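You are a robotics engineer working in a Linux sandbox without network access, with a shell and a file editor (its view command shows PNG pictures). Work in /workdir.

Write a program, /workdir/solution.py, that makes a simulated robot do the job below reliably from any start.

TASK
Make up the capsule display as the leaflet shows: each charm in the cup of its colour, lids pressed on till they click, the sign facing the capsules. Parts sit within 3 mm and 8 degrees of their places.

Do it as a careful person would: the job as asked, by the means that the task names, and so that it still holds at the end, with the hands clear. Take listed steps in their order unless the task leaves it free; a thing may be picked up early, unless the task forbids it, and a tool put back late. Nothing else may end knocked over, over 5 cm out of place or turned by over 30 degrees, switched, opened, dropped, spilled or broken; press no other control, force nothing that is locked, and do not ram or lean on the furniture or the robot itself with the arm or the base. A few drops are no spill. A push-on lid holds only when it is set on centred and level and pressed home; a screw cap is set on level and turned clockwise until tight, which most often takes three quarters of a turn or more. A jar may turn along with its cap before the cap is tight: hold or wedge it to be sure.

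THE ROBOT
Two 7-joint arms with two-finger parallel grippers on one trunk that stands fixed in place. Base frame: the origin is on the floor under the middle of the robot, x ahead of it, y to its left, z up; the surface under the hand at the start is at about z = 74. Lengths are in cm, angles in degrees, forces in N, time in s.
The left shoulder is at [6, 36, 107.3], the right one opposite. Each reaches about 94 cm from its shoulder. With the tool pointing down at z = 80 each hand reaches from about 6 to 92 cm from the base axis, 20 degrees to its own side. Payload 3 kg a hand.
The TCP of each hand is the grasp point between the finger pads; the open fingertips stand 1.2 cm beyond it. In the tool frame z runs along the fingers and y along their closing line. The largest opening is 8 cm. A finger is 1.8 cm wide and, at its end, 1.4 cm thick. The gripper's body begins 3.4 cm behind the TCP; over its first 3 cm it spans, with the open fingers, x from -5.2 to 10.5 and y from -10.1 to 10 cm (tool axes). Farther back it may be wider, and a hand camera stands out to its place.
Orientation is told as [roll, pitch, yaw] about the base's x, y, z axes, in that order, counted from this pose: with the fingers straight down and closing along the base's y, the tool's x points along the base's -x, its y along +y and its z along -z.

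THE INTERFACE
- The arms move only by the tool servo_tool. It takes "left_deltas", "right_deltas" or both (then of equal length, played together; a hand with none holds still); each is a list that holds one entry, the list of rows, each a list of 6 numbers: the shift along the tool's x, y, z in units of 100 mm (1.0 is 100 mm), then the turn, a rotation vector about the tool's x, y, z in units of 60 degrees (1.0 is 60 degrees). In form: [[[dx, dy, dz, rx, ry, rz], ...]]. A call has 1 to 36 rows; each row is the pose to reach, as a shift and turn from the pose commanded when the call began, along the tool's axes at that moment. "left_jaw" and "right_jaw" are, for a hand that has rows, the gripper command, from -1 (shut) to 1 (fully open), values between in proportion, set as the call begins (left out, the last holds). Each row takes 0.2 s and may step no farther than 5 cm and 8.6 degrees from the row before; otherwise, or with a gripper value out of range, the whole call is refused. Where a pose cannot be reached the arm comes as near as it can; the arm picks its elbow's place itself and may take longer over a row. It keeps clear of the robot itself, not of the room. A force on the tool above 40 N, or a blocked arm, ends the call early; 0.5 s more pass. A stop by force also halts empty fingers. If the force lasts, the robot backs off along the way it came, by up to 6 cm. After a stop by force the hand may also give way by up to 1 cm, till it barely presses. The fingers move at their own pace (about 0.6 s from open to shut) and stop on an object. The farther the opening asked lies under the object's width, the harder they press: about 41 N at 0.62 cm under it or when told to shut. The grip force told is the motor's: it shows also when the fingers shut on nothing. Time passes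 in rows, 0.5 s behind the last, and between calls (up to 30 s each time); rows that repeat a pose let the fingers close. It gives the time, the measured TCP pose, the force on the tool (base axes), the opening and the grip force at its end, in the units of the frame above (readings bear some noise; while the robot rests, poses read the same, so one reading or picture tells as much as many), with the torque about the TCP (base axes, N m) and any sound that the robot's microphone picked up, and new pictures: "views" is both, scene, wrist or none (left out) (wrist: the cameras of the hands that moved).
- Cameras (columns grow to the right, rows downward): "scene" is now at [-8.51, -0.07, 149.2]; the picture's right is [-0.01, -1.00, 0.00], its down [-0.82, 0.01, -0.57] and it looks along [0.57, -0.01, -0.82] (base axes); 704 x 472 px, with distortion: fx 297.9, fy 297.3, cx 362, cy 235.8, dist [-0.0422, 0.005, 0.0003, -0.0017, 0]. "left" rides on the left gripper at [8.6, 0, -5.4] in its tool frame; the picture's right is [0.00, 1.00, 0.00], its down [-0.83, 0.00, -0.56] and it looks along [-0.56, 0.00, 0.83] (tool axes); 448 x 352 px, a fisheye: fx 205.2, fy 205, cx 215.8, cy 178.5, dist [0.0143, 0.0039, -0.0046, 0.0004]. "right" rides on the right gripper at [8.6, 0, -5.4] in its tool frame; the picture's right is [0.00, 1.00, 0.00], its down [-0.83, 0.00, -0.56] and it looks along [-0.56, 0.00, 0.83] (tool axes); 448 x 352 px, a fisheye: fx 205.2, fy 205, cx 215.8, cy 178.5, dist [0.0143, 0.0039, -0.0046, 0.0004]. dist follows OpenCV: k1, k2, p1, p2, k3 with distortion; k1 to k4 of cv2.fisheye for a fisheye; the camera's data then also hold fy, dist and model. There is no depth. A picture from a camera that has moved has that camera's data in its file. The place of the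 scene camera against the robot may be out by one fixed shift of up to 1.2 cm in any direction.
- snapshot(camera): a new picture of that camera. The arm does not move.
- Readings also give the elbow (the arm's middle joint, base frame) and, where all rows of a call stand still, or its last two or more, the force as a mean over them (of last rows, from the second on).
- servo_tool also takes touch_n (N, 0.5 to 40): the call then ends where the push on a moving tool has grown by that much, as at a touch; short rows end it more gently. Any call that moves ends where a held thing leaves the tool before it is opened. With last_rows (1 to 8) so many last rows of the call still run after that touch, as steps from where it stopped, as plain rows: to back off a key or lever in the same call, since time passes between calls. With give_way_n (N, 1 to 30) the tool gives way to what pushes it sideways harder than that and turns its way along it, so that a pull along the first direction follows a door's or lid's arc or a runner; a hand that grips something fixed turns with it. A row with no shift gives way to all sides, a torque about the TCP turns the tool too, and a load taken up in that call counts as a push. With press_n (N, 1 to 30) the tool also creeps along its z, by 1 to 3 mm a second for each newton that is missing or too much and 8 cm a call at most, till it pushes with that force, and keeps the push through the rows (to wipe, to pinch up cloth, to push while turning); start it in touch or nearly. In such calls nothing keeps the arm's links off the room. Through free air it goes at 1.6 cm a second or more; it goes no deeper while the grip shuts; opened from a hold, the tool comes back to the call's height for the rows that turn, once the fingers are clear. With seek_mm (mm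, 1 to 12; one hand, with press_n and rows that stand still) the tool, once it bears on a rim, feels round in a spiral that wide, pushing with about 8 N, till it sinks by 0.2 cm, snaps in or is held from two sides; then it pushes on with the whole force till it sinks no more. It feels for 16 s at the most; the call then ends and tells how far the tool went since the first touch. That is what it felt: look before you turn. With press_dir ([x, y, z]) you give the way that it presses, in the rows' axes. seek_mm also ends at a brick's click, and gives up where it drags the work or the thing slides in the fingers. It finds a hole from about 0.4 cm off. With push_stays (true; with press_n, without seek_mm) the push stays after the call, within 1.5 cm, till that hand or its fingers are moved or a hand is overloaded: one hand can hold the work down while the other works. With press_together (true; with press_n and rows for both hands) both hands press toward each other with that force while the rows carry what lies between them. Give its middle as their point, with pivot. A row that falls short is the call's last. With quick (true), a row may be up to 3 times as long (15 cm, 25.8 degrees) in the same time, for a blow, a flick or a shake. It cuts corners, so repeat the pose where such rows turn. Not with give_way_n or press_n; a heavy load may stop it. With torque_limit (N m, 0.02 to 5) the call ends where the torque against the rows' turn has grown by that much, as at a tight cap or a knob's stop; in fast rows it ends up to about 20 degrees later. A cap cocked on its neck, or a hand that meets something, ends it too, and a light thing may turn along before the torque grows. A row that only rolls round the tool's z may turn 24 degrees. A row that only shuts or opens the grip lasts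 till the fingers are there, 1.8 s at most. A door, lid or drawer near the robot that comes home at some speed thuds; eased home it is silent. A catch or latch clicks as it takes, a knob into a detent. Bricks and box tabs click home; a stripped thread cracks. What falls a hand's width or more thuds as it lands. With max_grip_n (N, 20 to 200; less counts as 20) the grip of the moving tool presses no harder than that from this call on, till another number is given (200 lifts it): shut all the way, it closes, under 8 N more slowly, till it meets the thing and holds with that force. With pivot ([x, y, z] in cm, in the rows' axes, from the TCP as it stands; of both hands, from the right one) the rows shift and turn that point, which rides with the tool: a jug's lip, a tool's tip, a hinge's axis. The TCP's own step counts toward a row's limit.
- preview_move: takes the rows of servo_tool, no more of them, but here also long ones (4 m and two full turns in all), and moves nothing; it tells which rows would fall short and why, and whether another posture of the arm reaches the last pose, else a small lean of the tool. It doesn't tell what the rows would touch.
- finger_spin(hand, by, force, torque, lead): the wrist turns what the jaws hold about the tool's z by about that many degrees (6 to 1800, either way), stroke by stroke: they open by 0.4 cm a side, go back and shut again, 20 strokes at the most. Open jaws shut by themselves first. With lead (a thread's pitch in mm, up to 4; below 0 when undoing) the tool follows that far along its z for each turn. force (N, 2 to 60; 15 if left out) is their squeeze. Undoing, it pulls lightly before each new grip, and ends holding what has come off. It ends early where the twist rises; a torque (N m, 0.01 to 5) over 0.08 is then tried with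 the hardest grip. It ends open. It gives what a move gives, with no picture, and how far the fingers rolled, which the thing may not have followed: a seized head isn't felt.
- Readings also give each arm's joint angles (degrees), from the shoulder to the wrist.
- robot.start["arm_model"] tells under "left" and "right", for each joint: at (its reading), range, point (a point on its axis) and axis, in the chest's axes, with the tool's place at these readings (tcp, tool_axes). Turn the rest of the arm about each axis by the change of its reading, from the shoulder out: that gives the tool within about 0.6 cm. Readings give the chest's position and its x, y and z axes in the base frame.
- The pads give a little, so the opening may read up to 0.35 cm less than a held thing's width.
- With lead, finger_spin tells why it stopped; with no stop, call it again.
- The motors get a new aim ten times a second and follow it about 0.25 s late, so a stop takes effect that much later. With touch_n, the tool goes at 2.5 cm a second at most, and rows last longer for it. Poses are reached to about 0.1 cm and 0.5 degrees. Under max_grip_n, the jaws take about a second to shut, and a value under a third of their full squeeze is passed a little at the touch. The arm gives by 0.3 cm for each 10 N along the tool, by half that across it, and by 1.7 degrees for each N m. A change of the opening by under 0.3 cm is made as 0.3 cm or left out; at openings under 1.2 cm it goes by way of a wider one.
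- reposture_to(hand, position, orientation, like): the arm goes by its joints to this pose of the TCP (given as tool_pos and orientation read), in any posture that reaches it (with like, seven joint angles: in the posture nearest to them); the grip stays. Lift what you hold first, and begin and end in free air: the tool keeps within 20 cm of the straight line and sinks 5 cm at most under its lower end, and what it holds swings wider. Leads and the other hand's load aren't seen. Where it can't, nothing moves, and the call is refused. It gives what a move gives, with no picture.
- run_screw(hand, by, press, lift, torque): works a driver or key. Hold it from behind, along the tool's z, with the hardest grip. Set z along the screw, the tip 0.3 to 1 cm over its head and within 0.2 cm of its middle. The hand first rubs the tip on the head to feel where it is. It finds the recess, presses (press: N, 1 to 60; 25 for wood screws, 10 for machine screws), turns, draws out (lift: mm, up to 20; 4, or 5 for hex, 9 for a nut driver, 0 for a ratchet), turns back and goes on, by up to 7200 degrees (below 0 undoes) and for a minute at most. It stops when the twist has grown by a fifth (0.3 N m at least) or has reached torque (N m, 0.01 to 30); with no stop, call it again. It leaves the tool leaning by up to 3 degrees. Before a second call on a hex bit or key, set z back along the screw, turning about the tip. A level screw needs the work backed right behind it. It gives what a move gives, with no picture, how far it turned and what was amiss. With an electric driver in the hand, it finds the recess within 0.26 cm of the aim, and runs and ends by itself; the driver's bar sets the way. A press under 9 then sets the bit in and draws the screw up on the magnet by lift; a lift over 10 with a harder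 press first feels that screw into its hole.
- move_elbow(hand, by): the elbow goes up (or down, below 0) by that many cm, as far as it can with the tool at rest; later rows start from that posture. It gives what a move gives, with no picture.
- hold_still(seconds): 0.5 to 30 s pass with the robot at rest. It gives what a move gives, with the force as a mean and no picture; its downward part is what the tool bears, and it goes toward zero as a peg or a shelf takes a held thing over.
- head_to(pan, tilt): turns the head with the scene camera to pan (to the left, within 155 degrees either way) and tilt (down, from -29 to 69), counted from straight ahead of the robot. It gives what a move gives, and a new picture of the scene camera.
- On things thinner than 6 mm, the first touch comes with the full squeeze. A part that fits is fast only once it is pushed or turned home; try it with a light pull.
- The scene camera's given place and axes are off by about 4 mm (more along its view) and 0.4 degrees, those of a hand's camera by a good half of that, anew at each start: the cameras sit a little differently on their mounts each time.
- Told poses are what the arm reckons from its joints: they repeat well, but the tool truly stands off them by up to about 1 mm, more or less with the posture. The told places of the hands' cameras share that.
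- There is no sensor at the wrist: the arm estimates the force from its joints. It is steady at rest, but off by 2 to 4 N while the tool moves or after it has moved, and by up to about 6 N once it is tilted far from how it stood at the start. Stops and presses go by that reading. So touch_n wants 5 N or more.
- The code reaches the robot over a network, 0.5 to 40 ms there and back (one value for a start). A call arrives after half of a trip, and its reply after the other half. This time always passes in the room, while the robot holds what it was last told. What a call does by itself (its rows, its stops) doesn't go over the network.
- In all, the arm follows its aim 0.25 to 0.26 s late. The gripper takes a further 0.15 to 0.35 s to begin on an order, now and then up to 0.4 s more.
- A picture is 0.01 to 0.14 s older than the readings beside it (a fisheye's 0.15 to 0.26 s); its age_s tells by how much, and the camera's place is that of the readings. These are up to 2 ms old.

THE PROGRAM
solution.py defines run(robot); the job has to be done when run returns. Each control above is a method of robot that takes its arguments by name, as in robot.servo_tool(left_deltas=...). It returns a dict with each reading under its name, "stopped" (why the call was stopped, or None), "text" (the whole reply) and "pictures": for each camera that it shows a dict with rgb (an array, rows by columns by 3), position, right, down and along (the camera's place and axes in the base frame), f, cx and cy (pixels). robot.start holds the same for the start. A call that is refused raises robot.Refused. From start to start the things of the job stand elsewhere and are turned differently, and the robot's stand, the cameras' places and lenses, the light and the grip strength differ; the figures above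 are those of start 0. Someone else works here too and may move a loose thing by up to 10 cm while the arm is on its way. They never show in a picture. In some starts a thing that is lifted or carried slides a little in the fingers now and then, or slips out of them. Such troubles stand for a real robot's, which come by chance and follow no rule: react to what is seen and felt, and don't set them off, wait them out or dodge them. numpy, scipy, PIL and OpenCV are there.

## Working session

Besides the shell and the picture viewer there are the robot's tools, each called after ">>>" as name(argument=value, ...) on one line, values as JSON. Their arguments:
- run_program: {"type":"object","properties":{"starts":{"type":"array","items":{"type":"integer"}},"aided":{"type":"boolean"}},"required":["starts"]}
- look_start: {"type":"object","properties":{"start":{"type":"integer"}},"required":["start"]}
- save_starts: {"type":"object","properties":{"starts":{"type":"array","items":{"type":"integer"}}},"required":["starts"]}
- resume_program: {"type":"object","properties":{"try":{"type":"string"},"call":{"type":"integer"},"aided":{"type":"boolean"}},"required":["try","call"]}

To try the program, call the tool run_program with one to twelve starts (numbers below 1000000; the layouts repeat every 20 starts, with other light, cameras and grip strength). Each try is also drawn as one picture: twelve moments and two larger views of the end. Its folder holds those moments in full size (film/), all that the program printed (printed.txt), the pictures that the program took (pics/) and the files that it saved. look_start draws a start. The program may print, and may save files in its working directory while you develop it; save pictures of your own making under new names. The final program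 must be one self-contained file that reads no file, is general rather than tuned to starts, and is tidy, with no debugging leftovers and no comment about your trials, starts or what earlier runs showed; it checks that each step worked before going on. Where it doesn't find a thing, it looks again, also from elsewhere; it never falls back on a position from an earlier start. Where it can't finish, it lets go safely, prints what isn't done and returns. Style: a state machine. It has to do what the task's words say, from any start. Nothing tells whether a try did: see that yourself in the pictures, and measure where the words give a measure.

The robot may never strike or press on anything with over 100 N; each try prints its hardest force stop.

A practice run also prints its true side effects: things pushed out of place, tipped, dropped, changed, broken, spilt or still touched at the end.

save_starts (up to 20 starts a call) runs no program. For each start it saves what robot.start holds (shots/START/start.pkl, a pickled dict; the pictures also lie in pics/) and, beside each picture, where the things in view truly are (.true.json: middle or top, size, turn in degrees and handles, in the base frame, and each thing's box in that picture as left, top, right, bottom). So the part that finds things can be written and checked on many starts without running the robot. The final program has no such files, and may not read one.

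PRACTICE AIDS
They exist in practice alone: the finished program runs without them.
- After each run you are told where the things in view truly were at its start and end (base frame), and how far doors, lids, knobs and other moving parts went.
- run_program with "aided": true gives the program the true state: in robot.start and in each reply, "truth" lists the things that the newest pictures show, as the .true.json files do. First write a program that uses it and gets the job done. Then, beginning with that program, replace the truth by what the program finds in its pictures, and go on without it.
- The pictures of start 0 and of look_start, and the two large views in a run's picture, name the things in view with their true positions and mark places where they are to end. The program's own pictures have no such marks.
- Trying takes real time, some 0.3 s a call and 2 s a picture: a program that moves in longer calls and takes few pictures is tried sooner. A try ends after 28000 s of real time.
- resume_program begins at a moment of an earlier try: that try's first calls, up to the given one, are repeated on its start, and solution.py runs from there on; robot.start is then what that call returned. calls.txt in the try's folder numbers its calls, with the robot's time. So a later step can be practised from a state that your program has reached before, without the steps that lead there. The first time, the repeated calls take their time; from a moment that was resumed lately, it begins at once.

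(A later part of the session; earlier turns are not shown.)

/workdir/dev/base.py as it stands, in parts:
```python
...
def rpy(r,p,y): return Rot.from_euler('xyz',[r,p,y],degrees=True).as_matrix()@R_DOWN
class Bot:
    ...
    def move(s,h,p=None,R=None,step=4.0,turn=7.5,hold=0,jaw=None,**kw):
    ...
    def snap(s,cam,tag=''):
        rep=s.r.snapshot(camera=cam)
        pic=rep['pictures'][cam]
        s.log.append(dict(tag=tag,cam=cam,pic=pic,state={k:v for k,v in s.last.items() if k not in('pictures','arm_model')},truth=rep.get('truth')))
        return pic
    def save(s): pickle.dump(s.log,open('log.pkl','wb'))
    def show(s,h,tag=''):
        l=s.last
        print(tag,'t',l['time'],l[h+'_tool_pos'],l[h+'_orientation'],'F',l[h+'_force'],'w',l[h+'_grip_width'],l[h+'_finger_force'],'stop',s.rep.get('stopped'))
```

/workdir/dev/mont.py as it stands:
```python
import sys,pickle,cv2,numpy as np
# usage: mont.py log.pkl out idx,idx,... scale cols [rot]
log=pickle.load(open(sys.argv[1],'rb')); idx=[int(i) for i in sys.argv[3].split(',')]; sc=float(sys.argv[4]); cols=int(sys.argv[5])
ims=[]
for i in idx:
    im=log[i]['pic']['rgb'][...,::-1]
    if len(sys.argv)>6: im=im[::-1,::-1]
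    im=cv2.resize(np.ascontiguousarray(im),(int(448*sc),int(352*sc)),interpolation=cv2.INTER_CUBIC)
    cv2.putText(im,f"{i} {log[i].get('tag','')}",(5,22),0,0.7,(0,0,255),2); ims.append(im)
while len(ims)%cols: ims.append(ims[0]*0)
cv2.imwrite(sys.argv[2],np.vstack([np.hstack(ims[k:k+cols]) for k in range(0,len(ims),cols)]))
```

View /workdir/v/a.png

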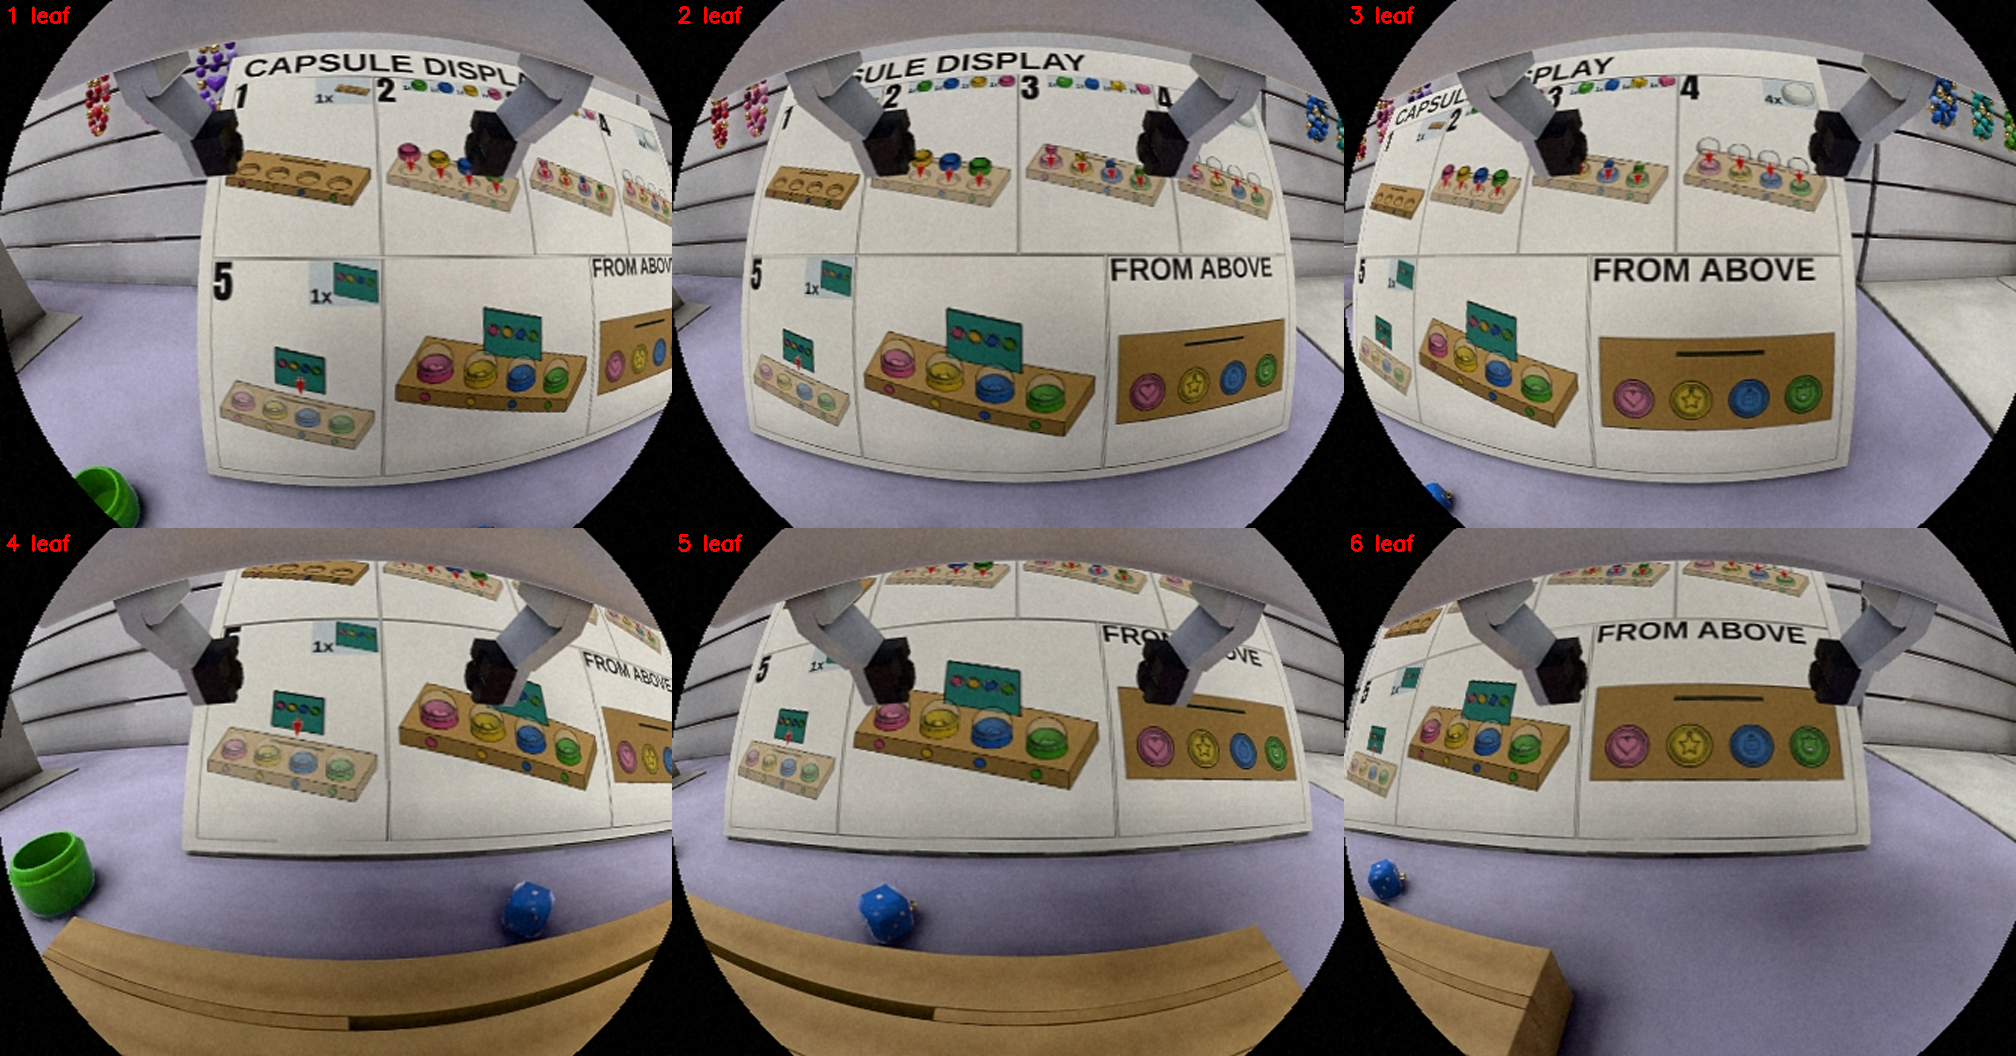

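View /workdir/v/b.png

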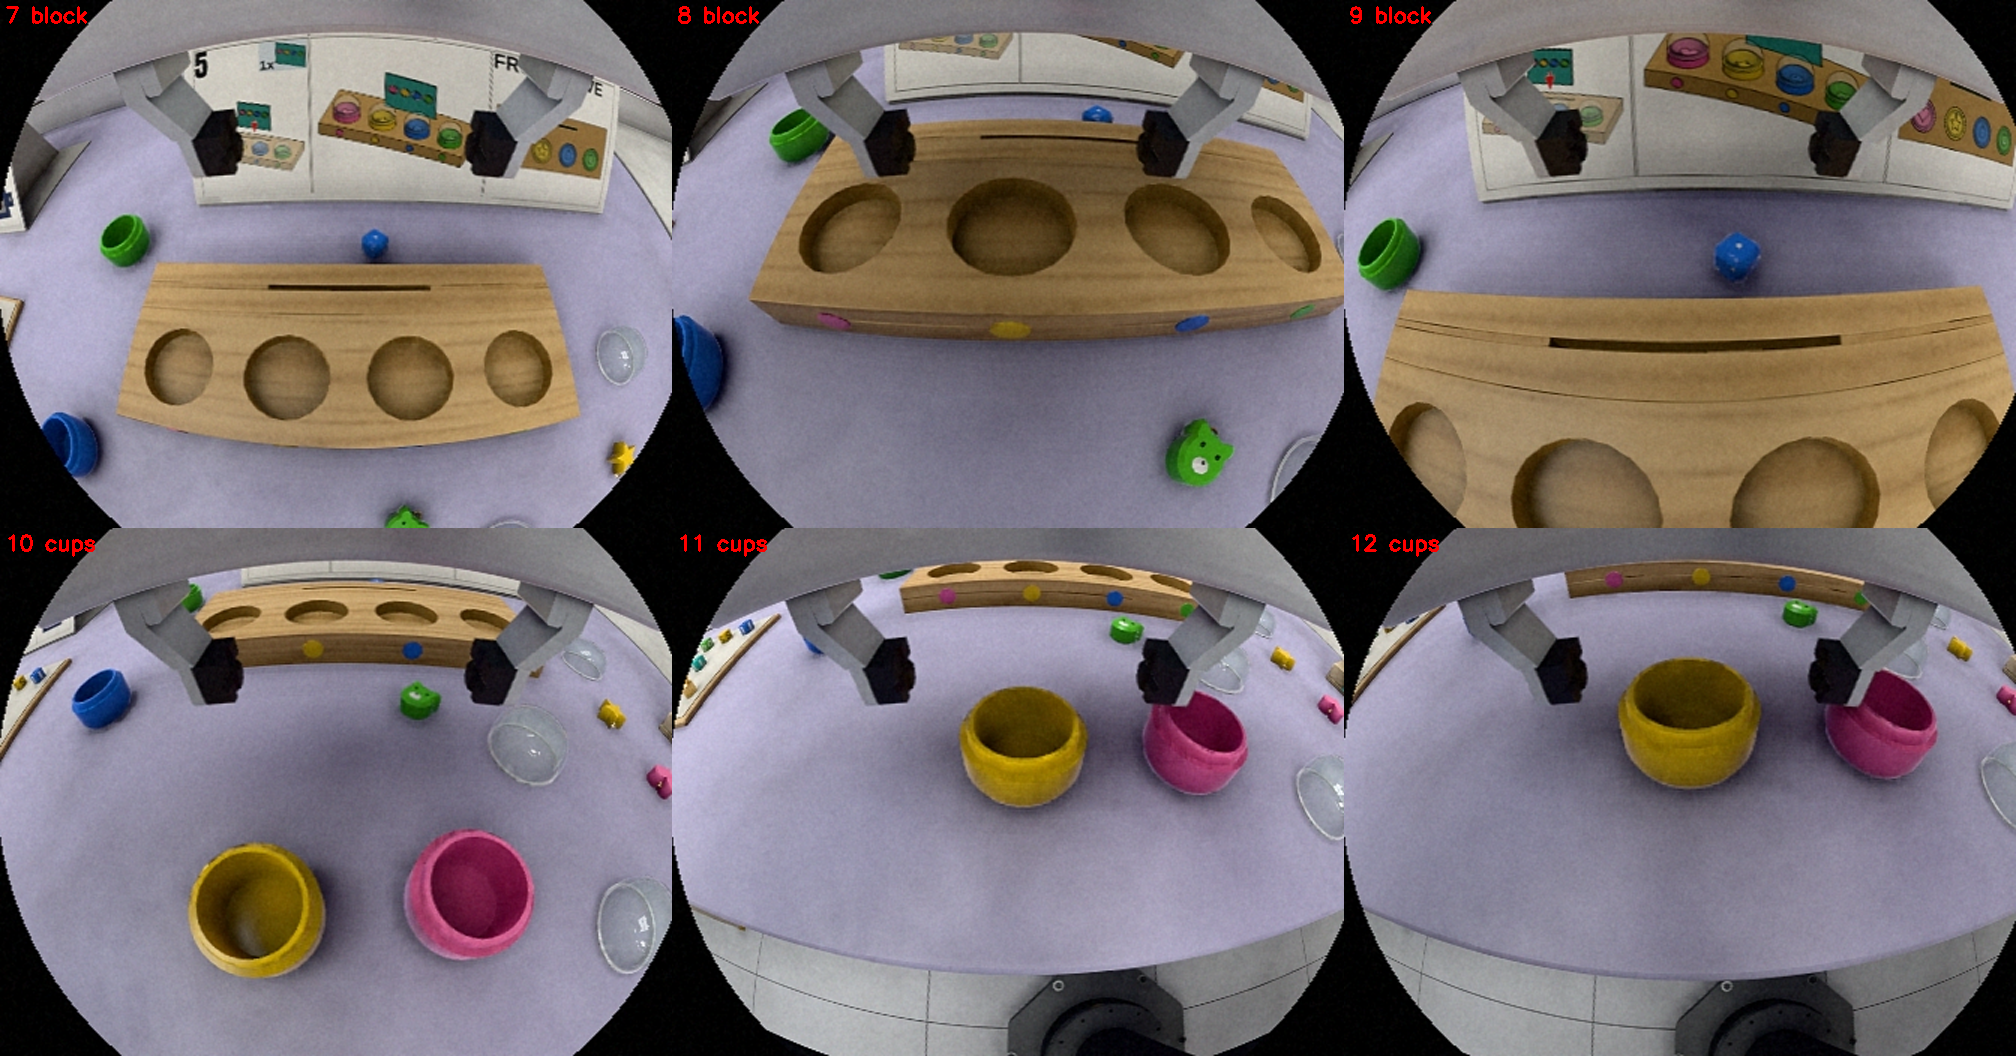

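View /workdir/v/c.png

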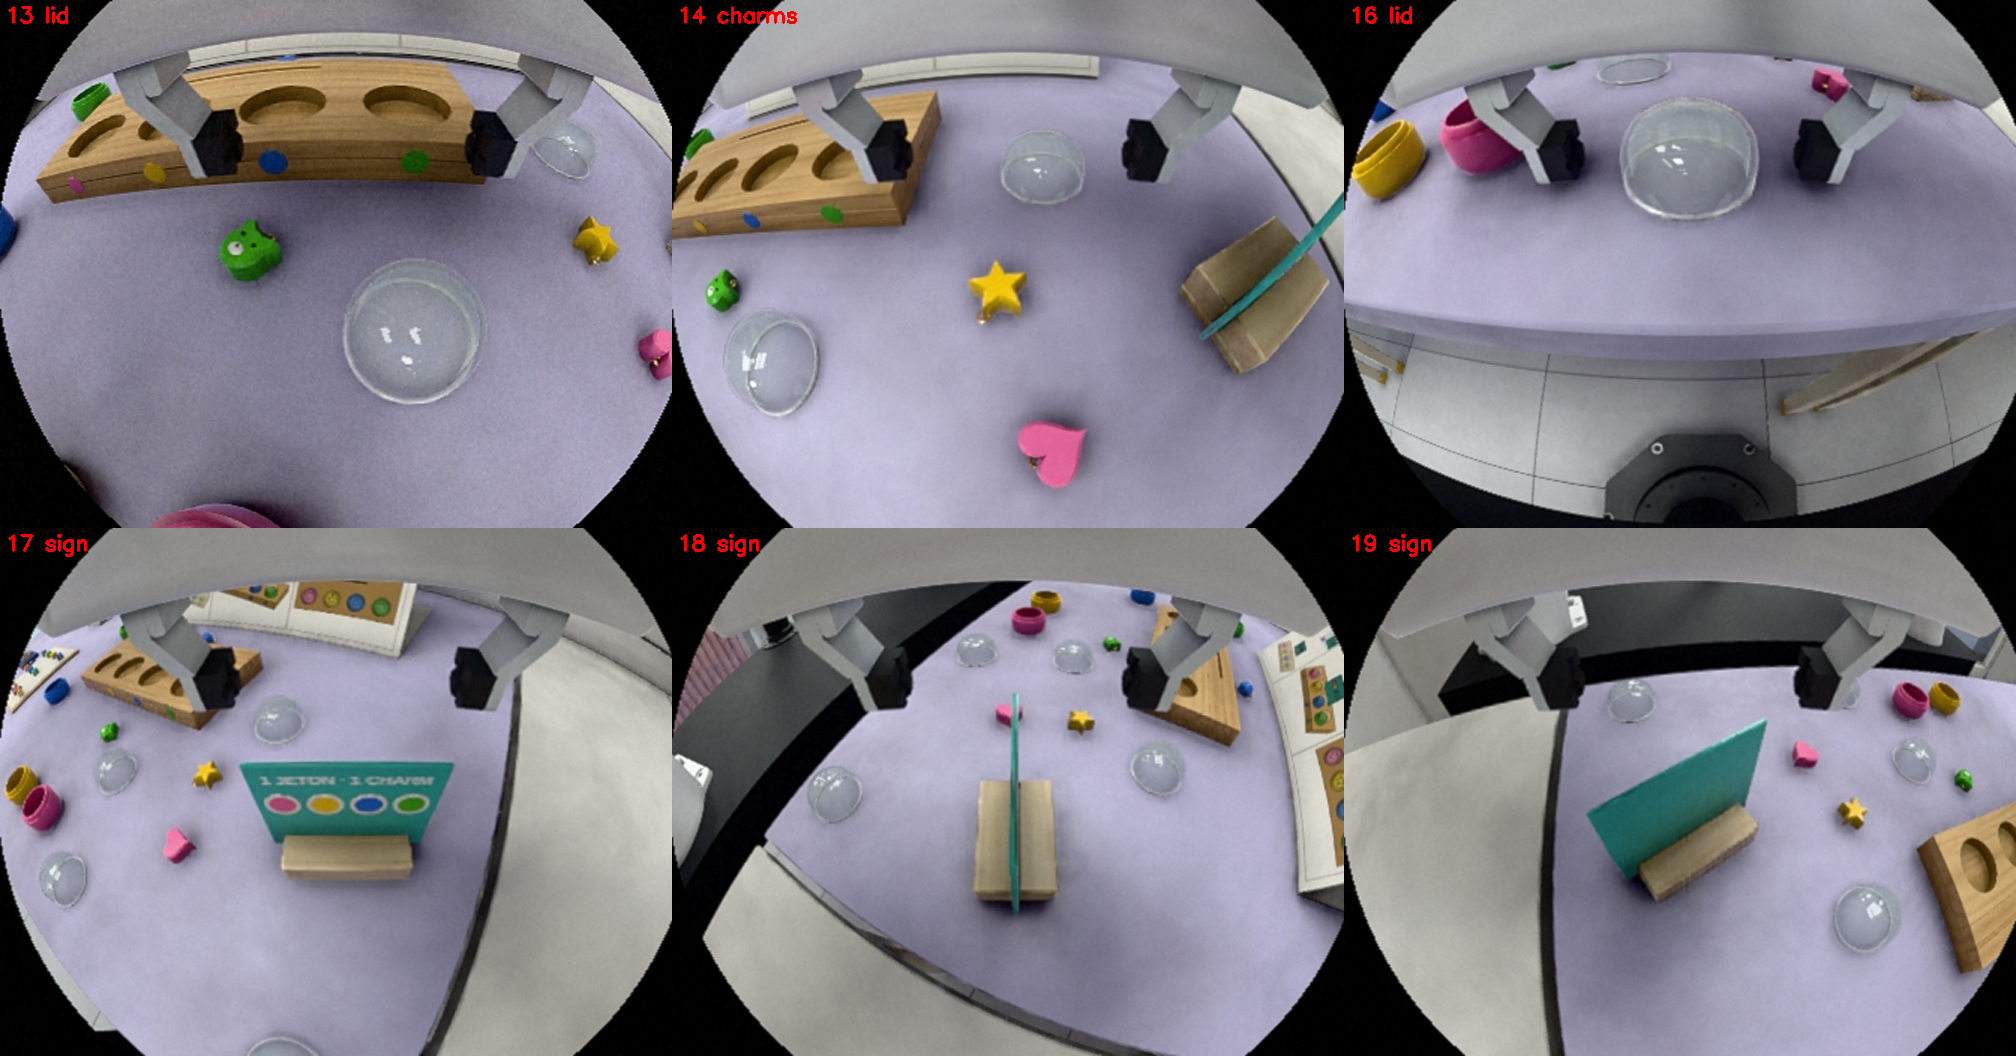

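View /workdir/runs/003_start0/film.png

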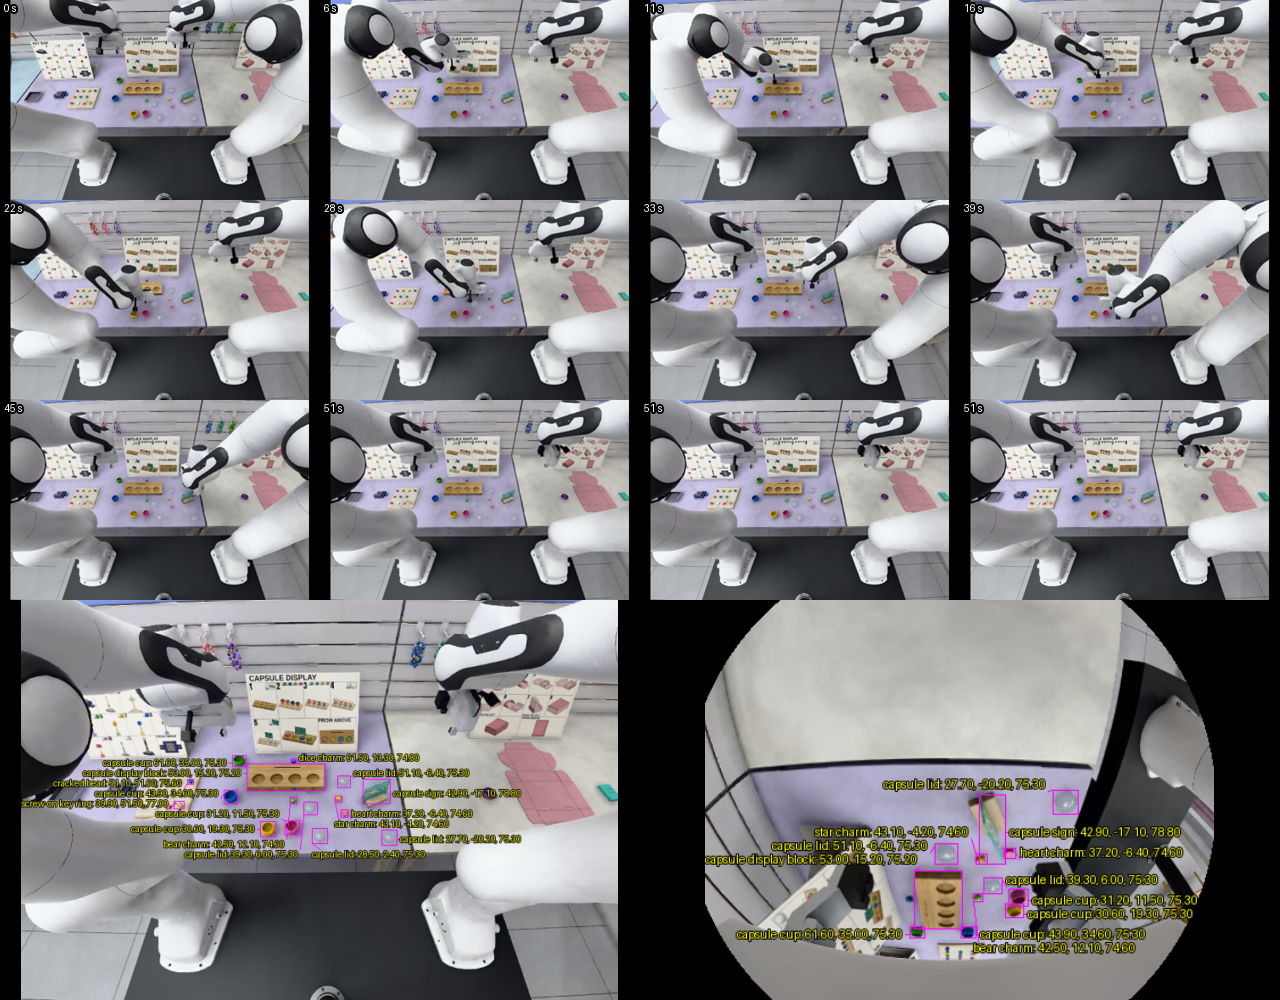

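```bash
cd /workdir; ls runs/003_start0/film; head -12 runs/003_start0/calls.txt | cut -c1-200; python3 -c "
import pickle
log=pickle.load(open('runs/003_start0/log.pkl','rb'))
print(log[8]['truth'])
print({k:v for k,v in log[8]['pic'].items() if k!='rgb'})
print(log[8]['state']['left_tool_pos'],log[8]['state']['left_orientation'])
"
```

```text
00_0s.png
01_6s.png
02_11s.png
03_16s.png
04_22s.png
05_28s.png
06_33s.png
07_39s.png
08_45s.png
09_51s.png
10_51s.png
11_51s.png
1 2.0 s servo_tool
2 4.3 s servo_tool
3 4.3 s snapshot
4 6.0 s servo_tool
5 6.0 s snapshot
6 7.5 s servo_tool
7 7.5 s snapshot
8 9.0 s servo_tool
9 9.0 s snapshot
10 11.3 s servo_tool
11 11.3 s snapshot
12 13.1 s servo_tool
[{'name': 'capsule display block', 'centre': [53.0, 15.2, 75.2], 'size': [28.4, 11.2, 2.5], 'yaw': -90.0, 'tilt': 0, 'foot_top_z': [74.0, 76.5]}, {'name': 'capsule cup', 'centre': [31.1, 11.8, 75.3], 'size': [4.7, 4.7, 2.7], 'yaw': 173.0, 'tilt': 0, 'foot_top_z': [74.0, 76.7]}, {'name': 'heart charm', 'centre': [37.2, -6.4, 74.6], 'size': [2.4, 2.2, 1.3], 'yaw': 31.0, 'tilt': 0, 'foot_top_z': [74.0, 75.3]}, {'name': 'capsule cup', 'centre': [30.6, 19.3, 75.3], 'size': [4.7, 4.7, 2.7], 'yaw': 88.0, 'tilt': 0, 'foot_top_z': [74.0, 76.7]}, {'name': 'star charm', 'centre': [43.1, -4.2, 74.6], 'size': [2.4, 2.3, 1.3], 'yaw': 62.0, 'tilt': 0, 'foot_top_z': [74.0, 75.3]}, {'name': 'capsule cup', 'centre': [43.9, 34.6, 75.3], 'size': [4.7, 4.7, 2.7], 'yaw': -32.0, 'tilt': 0, 'foot_top_z': [74.0, 76.7]}, {'name': 'dice charm', 'centre': [61.5, 13.3, 74.8], 'size': [1.7, 1.7, 1.7], 'yaw': -133.0, 'tilt': 0, 'foot_top_z': [74.0, 75.7]}, {'name': 'capsule cup', 'centre': [61.6, 35.0, 75.3], 'size': [4.7, 4.7, 2.7], 'yaw': 69.0, 'tilt': 0, 'foot_top_z': [74.0, 76.7]}, {'name': 'bear charm', 'centre':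 [42.5, 12.1, 74.6], 'size': [2.0, 2.1, 1.3], 'yaw': -138.0, 'tilt': 0, 'foot_top_z': [74.0, 75.3]}, {'name': 'capsule sign', 'centre': [42.9, -17.1, 78.8], 'size': [10.0, 0.3, 8.5], 'yaw': -65.0, 'tilt': 0, 'foot_top_z': [74.6, 83.1]}, {'name': 'capsule lid', 'centre': [28.5, 2.4, 75.3], 'size': [4.8, 4.8, 2.6], 'yaw': 81.0, 'tilt': 0, 'foot_top_z': [74.0, 76.6]}, {'name': 'capsule lid', 'centre': [39.3, 6.0, 75.3], 'size': [4.8, 4.8, 2.6], 'yaw': -5.0, 'tilt': 0, 'foot_top_z': [74.0, 76.6]}, {'name': 'capsule lid', 'centre': [51.1, -6.4, 75.3], 'size': [4.8, 4.8, 2.6], 'yaw': 112.0, 'tilt': 0, 'foot_top_z': [74.0, 76.6]}, {'name': 'capsule lid', 'centre': [27.7, -20.2, 75.3], 'size': [4.8, 4.8, 2.6], 'yaw': -53.0, 'tilt': 0, 'foot_top_z': [74.0, 76.6]}, {'name': 'leaflet', 'centre': [76.1, 8.3, 87.3], 'size': [42.0, 19.3, 26.5], 'yaw': -90.0, 'tilt': 0, 'foot_top_z': [74.0, 100.5]}, {'name': 'cracked bead', 'centre': [51.1, 51.6, 75.6], 'size': [1.4, 1.4, 1.4], 'yaw': -95.0, 'tilt': 0, 'foot_top_z': [74.9, 76.3]}]
{'position': array([43.44, 18.05, 85.37]), 'right': array([-0.0047,  1.    , -0.0032]), 'down': array([0.8278, 0.0057, 0.561 ]), 'along': array([ 0.561 , -0.    , -0.8278]), 'f': 205.2, 'cx': 215.8, 'cy': 178.5, 'fy': 205.0, 'dist': array([ 0.0143,  0.0039, -0.0046,  0.0004]), 'model': 'fisheye', 'age_s': 0.245}
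[51.97, 18.01, 79.95] [-0.2, 0.1, 0.2]
```

```bash
cd /workdir; python3 -c "
import pickle
for s in range(0,20,3):
    d=pickle.load(open(f'shots/{s}/start.pkl','rb'))
    print(s,[(c,p['f'],p['fy'],p['cx'],p['cy'],list(p['dist'].round(4).tolist()),p['age_s']) for c,p in d['pictures'].items()])
"
cat > dev/cam.py <<'E'
import numpy as np, cv2
class View:
    def __init__(s,pic):
        s.rgb=pic['rgb']; s.p=np.array(pic['position'],float)
        R=np.column_stack([pic['right'],pic['down'],pic['along']]); u,_,vt=np.linalg.svd(R); s.R=u@vt
        s.f=np.array([pic['f'],pic.get('fy',pic['f'])]); s.c=np.array([pic['cx'],pic['cy']]); s.k=np.array(pic['dist'],float); s.fish=pic['model']=='fisheye'
    def project(s,P):
        q=(np.asarray(P,float)-s.p)@s.R
        x,y,z=q[...,0],q[...,1],q[...,2]; k=s.k
        if s.fish:
            r=np.hypot(x,y)+1e-12; t=np.arctan2(r,z); t2=t*t
            d=t*(1+t2*(k[0]+t2*(k[1]+t2*(k[2]+t2*k[3]))))/r
            return np.stack([x*d,y*d],-1)*s.f+s.c
        x=x/z;y=y/z;r2=x*x+y*y; d=1+r2*(k[0]+r2*(k[1]+r2*k[4]))
        return np.stack([x*d+2*k[2]*x*y+k[3]*(r2+2*x*x),y*d+k[2]*(r2+2*y*y)+2*k[3]*x*y],-1)*s.f+s.c
    def rays(s,uv):
        m=(np.asarray(uv,float)-s.c)/s.f; k=s.k
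        if s.fish:
            td=np.linalg.norm(m,axis=-1)+1e-12; t=td.copy()
            for _ in range(8):
                t2=t*t; t=td/(1+t2*(k[0]+t2*(k[1]+t2*(k[2]+t2*k[3]))))
            q=np.concatenate([m*(np.sin(t)/td)[...,None],np.cos(t)[...,None]],-1)
        else:
            u=cv2.undistortPoints(m.reshape(-1,1,2),np.eye(3),k).reshape(m.shape); q=np.concatenate([u,np.ones(m.shape[:-1]+(1,))],-1)
        return q@s.R.T
    def hit(s,uv,z):
        d=s.rays(uv); return s.p+d*((z-s.p[2])/d[...,2])[...,None]
    def plane(s,o,ex,ey,w,h,res):
        a=(np.arange(int(w/res))+.5)*res-w/2; b=(np.arange(int(h/res))+.5)*res-h/2
        P=np.array(o)+a[None,:,None]*np.array(ex)+b[:,None,None]*np.array(ey)
        uv=s.project(P).astype(np.float32)
        return cv2.remap(s.rgb,uv[...,0],uv[...,1],cv2.INTER_CUBIC)
def grid(im,w,h,res):
    im=im.copy()
    for x in range(-int(w/2),int(w/2)+1):
        c=int((x+w/2)/res); cv2.line(im,(c,0),(c,8 if x%5 else 20),(255,0,0),1)
    for y in range(-int(h/2),int(h/2)+1):
        c=int((y+h/2)/res); cv2.line(im,(0,c),(8 if y%5 else 20,c),(255,0,0),1)
    return im
E
python3 -c "
import sys; sys.path.insert(0,'dev')
from cam import *; import pickle
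log=pickle.load(open('runs/003_start0/log.pkl','rb'))
a=grid(View(log[7]['pic']).plane([53,15.2,76.5],[0,-1,0],[-1,0,0],32,14,0.025),32,14,.025)
v=View(log[3]['pic']); 
t=np.radians(20)
b=View(log[6]['pic']).plane([66.45+6*np.tan(t),-5,80],[0,-1,0],[-np.sin(t),0,-np.cos(t)],16,7,0.0125)
cv2.imwrite('v/a.png',np.vstack([a,b])[...,::-1])
"
```

```text
0 [('scene', 297.9, 297.3, 362.0, 235.8, [-0.0422, 0.005, 0.0003, -0.0017, 0.0], 0.039), ('right', 205.2, 205.0, 215.8, 178.5, [0.0143, 0.0039, -0.0046, 0.0004], 0.168), ('left', 205.2, 205.0, 215.8, 178.5, [0.0143, 0.0039, -0.0046, 0.0004], 0.242)]
3 [('scene', 294.8, 294.2, 362.0, 235.8, [-0.0422, 0.005, 0.0003, -0.0017, 0.0], 0.098), ('right', 205.2, 205.0, 215.8, 178.5, [0.0143, 0.0039, -0.0046, 0.0004], 0.185), ('left', 205.2, 205.0, 215.8, 178.5, [0.0143, 0.0039, -0.0046, 0.0004], 0.192)]
6 [('scene', 371.7, 370.9, 362.0, 235.8, [-0.0422, 0.005, 0.0003, -0.0017, 0.0], 0.03), ('right', 205.2, 205.0, 215.8, 178.5, [0.0143, 0.0039, -0.0046, 0.0004], 0.214), ('left', 205.2, 205.0, 215.8, 178.5, [0.0143, 0.0039, -0.0046, 0.0004], 0.194)]
9 [('scene', 325.6, 324.9, 362.0, 235.8, [-0.0422, 0.005, 0.0003, -0.0017, 0.0], 0.037), ('right', 205.2, 205.0, 215.8, 178.5, [0.0143, 0.0039, -0.0046, 0.0004], 0.198), ('left', 205.2, 205.0, 215.8, 178.5, [0.0143, 0.0039, -0.0046, 0.0004], 0.23)]
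12 [('scene', 317.7, 317.1, 362.0, 235.8, [-0.0422, 0.005, 0.0003, -0.0017, 0.0], 0.022), ('right', 205.2, 205.0, 215.8, 178.5, [0.0143, 0.0039, -0.0046, 0.0004], 0.161), ('left', 205.2, 205.0, 215.8, 178.5, [0.0143, 0.0039, -0.0046, 0.0004], 0.192)]
15 [('scene', 369.2, 368.4, 362.0, 235.8, [-0.0422, 0.005, 0.0003, -0.0017, 0.0], 0.046), ('right', 205.2, 205.0, 215.8, 178.5, [0.0143, 0.0039, -0.0046, 0.0004], 0.193), ('left', 205.2, 205.0, 215.8, 178.5, [0.0143, 0.0039, -0.0046, 0.0004], 0.217)]
18 [('scene', 311.4, 310.7, 362.0, 235.8, [-0.0422, 0.005, 0.0003, -0.0017, 0.0], 0.014), ('right', 205.2, 205.0, 215.8, 178.5, [0.0143, 0.0039, -0.0046, 0.0004], 0.238), ('left', 205.2, 205.0, 215.8, 178.5, [0.0143, 0.0039, -0.0046, 0.0004], 0.23)]
```

View /workdir/v/a.png

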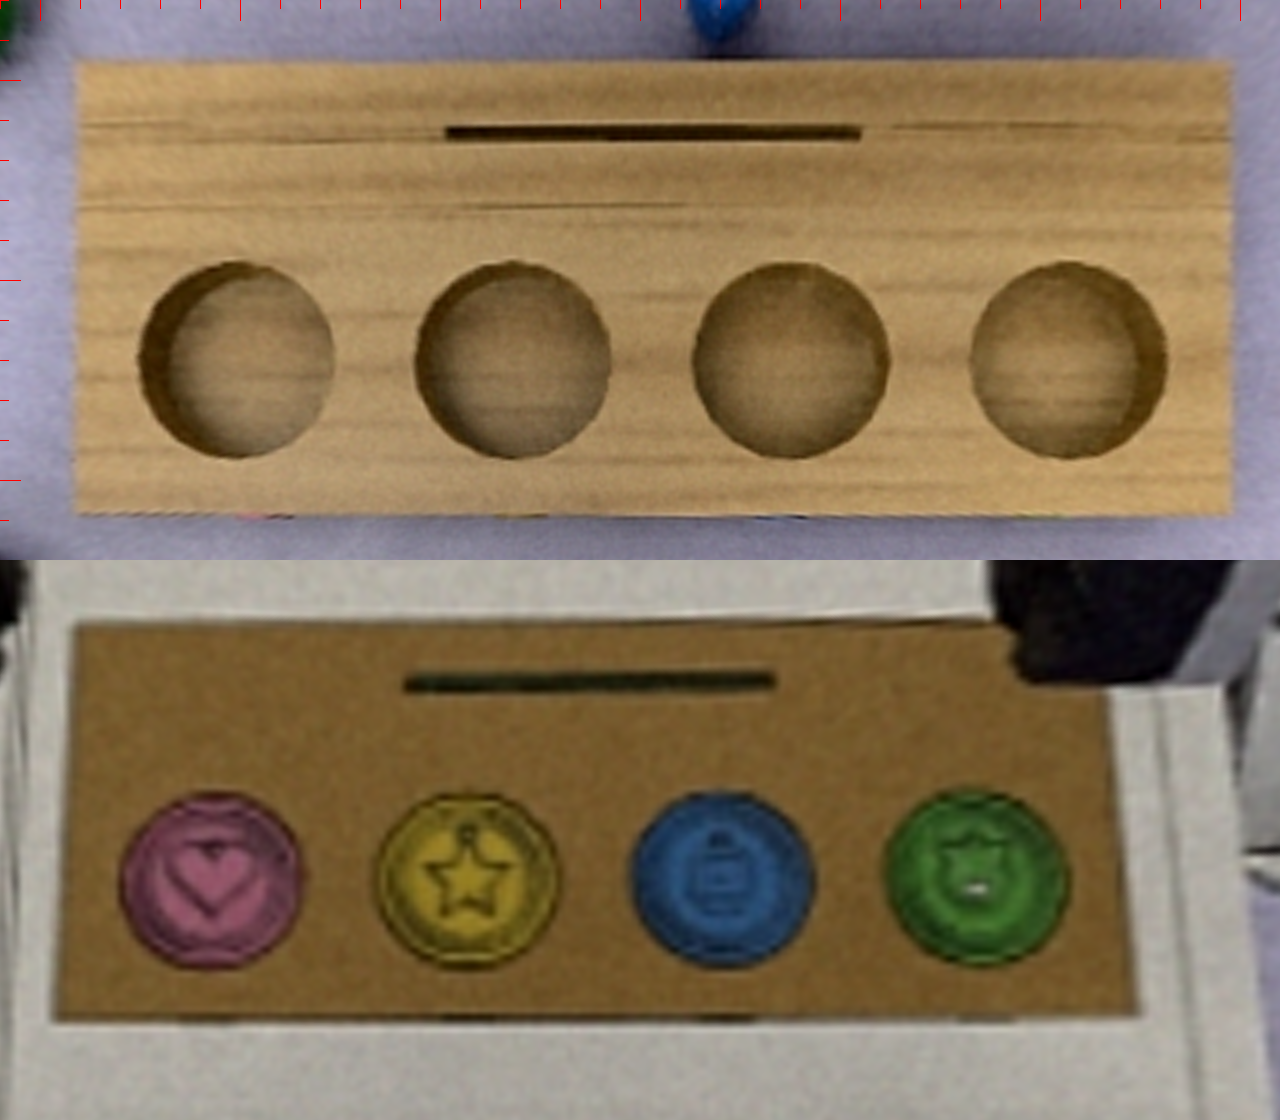

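```bash
cd /workdir; cat > dev/e2.py <<'E'
def run(robot):
    b=Bot(robot)
    L,Rr='left','right'
    def T(name):
        return [ (t['centre'],t['yaw'],t['tilt']) for t in b.last['truth'] if name in t['name']]
    def snd(): 
        for l in b.rep['text'].split('\n'):
            if not l.startswith(('left_','right_','chest','head','time','left j','right j')): print('    >>',l[:300])
    b.move(Rr,[48,-25,104]); 
    b.move(L,[48,14,98],rpy(0,0,90))
    b.move(Rr,[48,-10,104],rpy(0,-45,90),hold=2); b.snap(Rr,'front')
    b.move(Rr,[48,-0,102],rpy(0,-55,90),hold=2); b.snap(Rr,'front')
    b.move(L,jaw=0,hold=5); b.snap(Rr,'front0')
    b.move(L,jaw=-1,hold=5); b.snap(Rr,'front-1'); b.show(L); b.snap(L,'shut')
    b.move(Rr,[48,-12,108],rpy(0,-55,90),hold=2); 
    b.move(L,[48,18,98],rpy(0,0,0),jaw=1,hold=2); b.snap(Rr,'side')
    b.move(Rr,[48,-2,104],rpy(0,-55,90),hold=2); b.snap(Rr,'side')
    b.move(Rr,[48,-30,104],rpy(0,0,0))
    # cups
    cups=[((31.1,11.8),25.4,90),((30.6,19.3),18.6,0),((43.9,34.6),11.8,0),((61.6,35.0),5.0,0)]
    for (x,y),ty,yaw in cups:
        b.move(L,[x,y,88],rpy(0,0,-yaw),jaw=0.6)
        b.move(L,[x,y,80],hold=2); b.snap(L,'overcup')
        b.move(L,[x,y,76.65],rpy(0,0,-yaw),step=1.5,hold=1)
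        b.move(L,jaw=-1,hold=6,max_grip_n=20); b.show(L,'grip'); snd()
        b.move(L,[x,y,82],step=2,hold=1); b.snap(L,'heldcup'); b.show(L,'lift')
        b.move(L,[51.2,ty,81],rpy(0,0,-60),hold=2); b.snap(L,'overrec')
        b.move(L,[51.2,ty,77.4],rpy(0,0,-60),step=0.5,touch_n=6); b.show(L,'down'); snd()
        b.move(L,jaw=0.5,hold=4); b.show(L,'open');snd()
        b.move(L,[51.2,ty,84],step=2,hold=1); b.snap(L,'placed'); print(T('cup'),T('block'))
    b.save()
E
cat dev/base.py dev/e2.py > solution.py
```

```text
(no output)
```

>>> run_program(starts=[0], aided=true)

```text
start 0: the program ran to its end; ended at 93 s after 69 calls; force stops 1, the hardest at 47 N; side effects: none; picture: runs/004_start0/film.png
truly, at the start (base frame, cm): capsule display block middle [53.0, 15.2, 75.2], turned -90.0 degrees; capsule cup middle [31.1, 11.8, 75.3], turned 173.0 degrees; heart charm middle [37.2, -6.4, 74.6], turned 31.0 degrees; capsule cup middle [30.6, 19.3, 75.3], turned 88.0 degrees; star charm middle [43.1, -4.2, 74.6], turned 62.0 degrees; capsule cup middle [43.9, 34.6, 75.3], turned -32.0 degrees; dice charm middle [61.5, 13.3, 74.8], turned -133.0 degrees; capsule cup middle [61.6, 35.0, 75.3], turned 69.0 degrees; bear charm middle [42.5, 12.1, 74.6], turned -138.0 degrees; capsule sign middle [42.9, -17.1, 78.8], turned -65.0 degrees; capsule lid middle [28.5, 2.4, 75.3], turned 81.0 degrees; capsule lid middle [39.3, 6.0, 75.3], turned -5.0 degrees; capsule lid middle [51.1, -6.4, 75.3], turned 112.0 degrees; capsule lid middle [27.7, -20.2, 75.3], turned -53.0 degrees; leaflet middle [76.1, 8.3, 87.3], turned -90.0 degrees; bead cluster keyring middle [89.9, -35.0, 104.3], turned -96.0 degrees
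truly, at the end (base frame, cm): capsule display block middle [54.8, 15.9, 75.2], turned -89.0 degrees; capsule cup middle [53.0, 26.2, 76.7], turned -156.0 degrees; heart charm middle [37.2, -6.4, 74.6], turned 31.0 degrees; capsule cup middle [30.6, 19.2, 75.3], turned 78.0 degrees; star charm middle [43.1, -4.2, 74.6], turned 62.0 degrees; capsule cup middle [52.7, 12.7, 77.2], turned -114.0 degrees; dice charm middle [61.8, 13.3, 74.8], turned -134.0 degrees; capsule cup middle [51.9, 5.5, 77.4], turned 7.0 degrees; bear charm middle [42.5, 12.1, 74.6], turned -138.0 degrees; capsule sign middle [42.9, -17.1, 78.8], turned -65.0 degrees; capsule lid middle [28.5, 2.4, 75.3], turned 81.0 degrees; capsule lid middle [39.3, 6.0, 75.3], turned -5.0 degrees; capsule lid middle [51.1, -6.4, 75.3], turned 112.0 degrees; capsule lid middle [27.7, -20.2, 75.3], turned -53.0 degrees; leaflet middle [76.1, 8.3, 87.3], turned -90.0 degrees; sign rest middle [42.9, -17.1, 75.1], turned -65.0 degrees
 in row 1 (left hand): the force on the tool passed its limit at 47 N (the readings are from after the stop); the commanded pose is now the measured one
    >> stops so far: 1, the hardest at 47 N
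    >> stopped in row 1 (left hand): the force on the tool passed its limit at 47 N (the readings are from after the stop); the commanded pose is now the measured one
[([53.0, 26.2, 76.7], -156.0, 0), ([30.6, 19.2, 75.3], 78.0, 0), ([43.9, 34.6, 75.3], -32.0, 0), ([61.6, 35.0, 75.3], 69.0, 0)] [([54.8, 15.9, 75.2], -89.0, 0)]
grip t 67.5 [43.86, 34.58, 76.61] [0.1, 0.0, -0.1] F [-0.3, 1.3, 0.5] w 4.63 20.3 stop None
    >> stops so far: 1, the hardest at 47 N
lift t 68.8 [43.91, 34.61, 82.0] [0.1, 0.0, -0.1] F [-0.7, -0.7, -0.9] w 4.63 19.8 stop None
down t 73.0 [51.24, 11.81, 79.1] [0.0, 0.2, -59.9] F [0.8, -0.2, -1.5] w 4.63 19.3 stop stopped in row 6 (left hand): the force on the tool changed by as much as was asked; the commanded pose now lies on the row's line, as far along as the tool got
    >> stops so far: 1, the hardest at 47 N
    >> stopped in row 6 (left hand): the force on the tool changed by as much as was asked; the commanded pose now lies on the row's line, as far along as the tool got
open t 74.9 [51.25, 11.81, 79.1] [0.0, 0.2, -59.9] F [0.9, -0.1, -1.8] w 6.03 0.1 stop None
    >> stops so far: 1, the hardest at 47 N
[([53.0, 26.2, 76.7], -156.0, 0), ([30.6, 19.2, 75.3], 78.0, 0), ([51.8, 12.2, 77.4], -92.0, 28), ([61.6, 35.0, 75.3], 69.0, 0)] [([54.8, 15.9, 75.2], -89.0, 0)]
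grip t 84.1 [61.61, 35.03, 76.57] [0.3, 0.0, -0.1] F [0.1, 0.3, 1.1] w 4.57 19.0 stop None
    >> stops so far: 1, the hardest at 47 N
lift t 85.4 [61.61, 35.04, 82.01] [0.3, 0.0, 0.0] F [-2.6, -1.9, -0.9] w 4.57 18.6 stop None
down t 89.9 [51.22, 4.97, 79.06] [0.0, -0.3, -59.9] F [-0.9, 0.2, 0.6] w 4.57 19.2 stop stopped in row 6 (left hand): the force on the tool changed by as much as was asked; the commanded pose now lies on the row's line, as far along as the tool got
    >> stops so far: 1, the hardest at 47 N
    >> stopped in row 6 (left hand): the force on the tool changed by as much as was asked; the commanded pose now lies on the row's line, as far along as the tool got
open t 91.6 [51.22, 4.97, 79.06] [0.0, -0.3, -59.9] F [-0.8, 0.1, 0.2] w 5.98 0.1 stop None
    >> stops so far: 1, the hardest at 47 N
[([53.0, 26.2, 76.7], -156.0, 0), ([30.6, 19.2, 75.3], 78.0, 0), ([52.7, 12.7, 77.2], -114.0, 18), ([51.9, 5.5, 77.4], 7.0, 30)] [([54.8, 15.9, 75.2], -89.0, 0)]
```

```bash
cd /workdir; head -20 runs/004_start0/printed.txt | cut -c1-250; python3 dev/mont.py runs/004_start0/log.pkl v/a.png 0,1,2,3,5,6 1.5 3 r; python3 dev/mont.py runs/004_start0/log.pkl v/b.png 4,8,9,10,12,13 1.2 3 r
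```

```text
 t 14.2 [47.92, 14.03, 98.01] [-0.2, -0.1, 89.9] F [-1.7, -2.6, 0.7] w 0.0 31.5 stop None
grip t 32.9 [31.1, 11.82, 76.62] [0.2, 0.0, -90.1] F [-1.4, -1.6, 0.3] w 4.61 19.9 stop None
lift t 34.2 [31.13, 11.81, 82.01] [0.2, 0.0, -90.1] F [-3.2, -0.3, -1.2] w 4.61 19.2 stop None
down t 38.7 [51.18, 25.38, 78.05] [-0.2, -0.1, -60.0] F [0.7, -1.5, 0.5] w 4.61 19.3 stop stopped in row 8 (left hand): the force on the tool changed by as much as was asked; the commanded pose now lies on the row's line, as far along as the tool got
    >> stopped in row 8 (left hand): the force on the tool changed by as much as was asked; the commanded pose now lies on the row's line, as far along as the tool got
open t 40.5 [51.18, 25.37, 78.05] [-0.2, -0.1, -60.0] F [0.9, -1.7, -0.4] w 5.99 0.2 stop None
[([51.2, 25.4, 76.7], -157.0, 0), ([30.6, 19.3, 75.3], 88.0, 0), ([43.9, 34.6, 75.3], -32.0, 0), ([61.6, 35.0, 75.3], 69.0, 0)] [([53.0, 15.2, 75.2], -90.0, 0)]
grip t 50.3 [30.65, 19.3, 76.66] [-0.2, -0.1, 0.1] F [-1.3, 0.4, -0.5] w 4.63 19.7 stop None
lift t 52.0 [30.58, 19.35, 82.01] [0.1, -0.2, 0.0] F [-1.4, 0.9, 1.0] w 2.77 0.0 stop stopped in row 4 (left hand): the held thing left the tool; the commanded pose is now the measured one
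down t 56.8 [51.24, 18.55, 77.39] [-0.2, 0.3, -60.3] F [-0.5, -0.9, 0.9] w 0.0 0.1 stop None
open t 58.1 [51.33, 18.53, 77.73] [-0.5, 0.3, -60.4] F [-0.4, -2.7, -0.6] w 5.44 0.0 stop stopped in row 1 (left hand): the force on the tool passed its limit at 47 N (the readings are from after the stop); the commanded pose is now the measured one
    >> stops so far: 1, the hardest at 47 N
    >> stopped in row 1 (left hand): the force on the tool passed its limit at 47 N (the readings are from after the stop); the commanded pose is now the measured one
[([53.0, 26.2, 76.7], -156.0, 0), ([30.6, 19.2, 75.3], 78.0, 0), ([43.9, 34.6, 75.3], -32.0, 0), ([61.6, 35.0, 75.3], 69.0, 0)] [([54.8, 15.9, 75.2], -89.0, 0)]
grip t 67.5 [43.86, 34.58, 76.61] [0.1, 0.0, -0.1] F [-0.3, 1.3, 0.5] w 4.63 20.3 stop None
    >> stops so far: 1, the hardest at 47 N
lift t 68.8 [43.91, 34.61, 82.0] [0.1, 0.0, -0.1] F [-0.7, -0.7, -0.9] w 4.63 19.8 stop None
down t 73.0 [51.24, 11.81, 79.1] [0.0, 0.2, -59.9] F [0.8, -0.2, -1.5] w 4.63 19.3 stop stopped in row 6 (left hand): the force on the tool changed by as much as was asked; the commanded pose now lies on the row's line, as far along as the tool got
    >> stops so far: 1, the hardest at 47 N
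    >> stopped in row 6 (left hand): the force on the tool changed by as much as was asked; the commanded pose now lies on the row's line, as far along as the tool got
```

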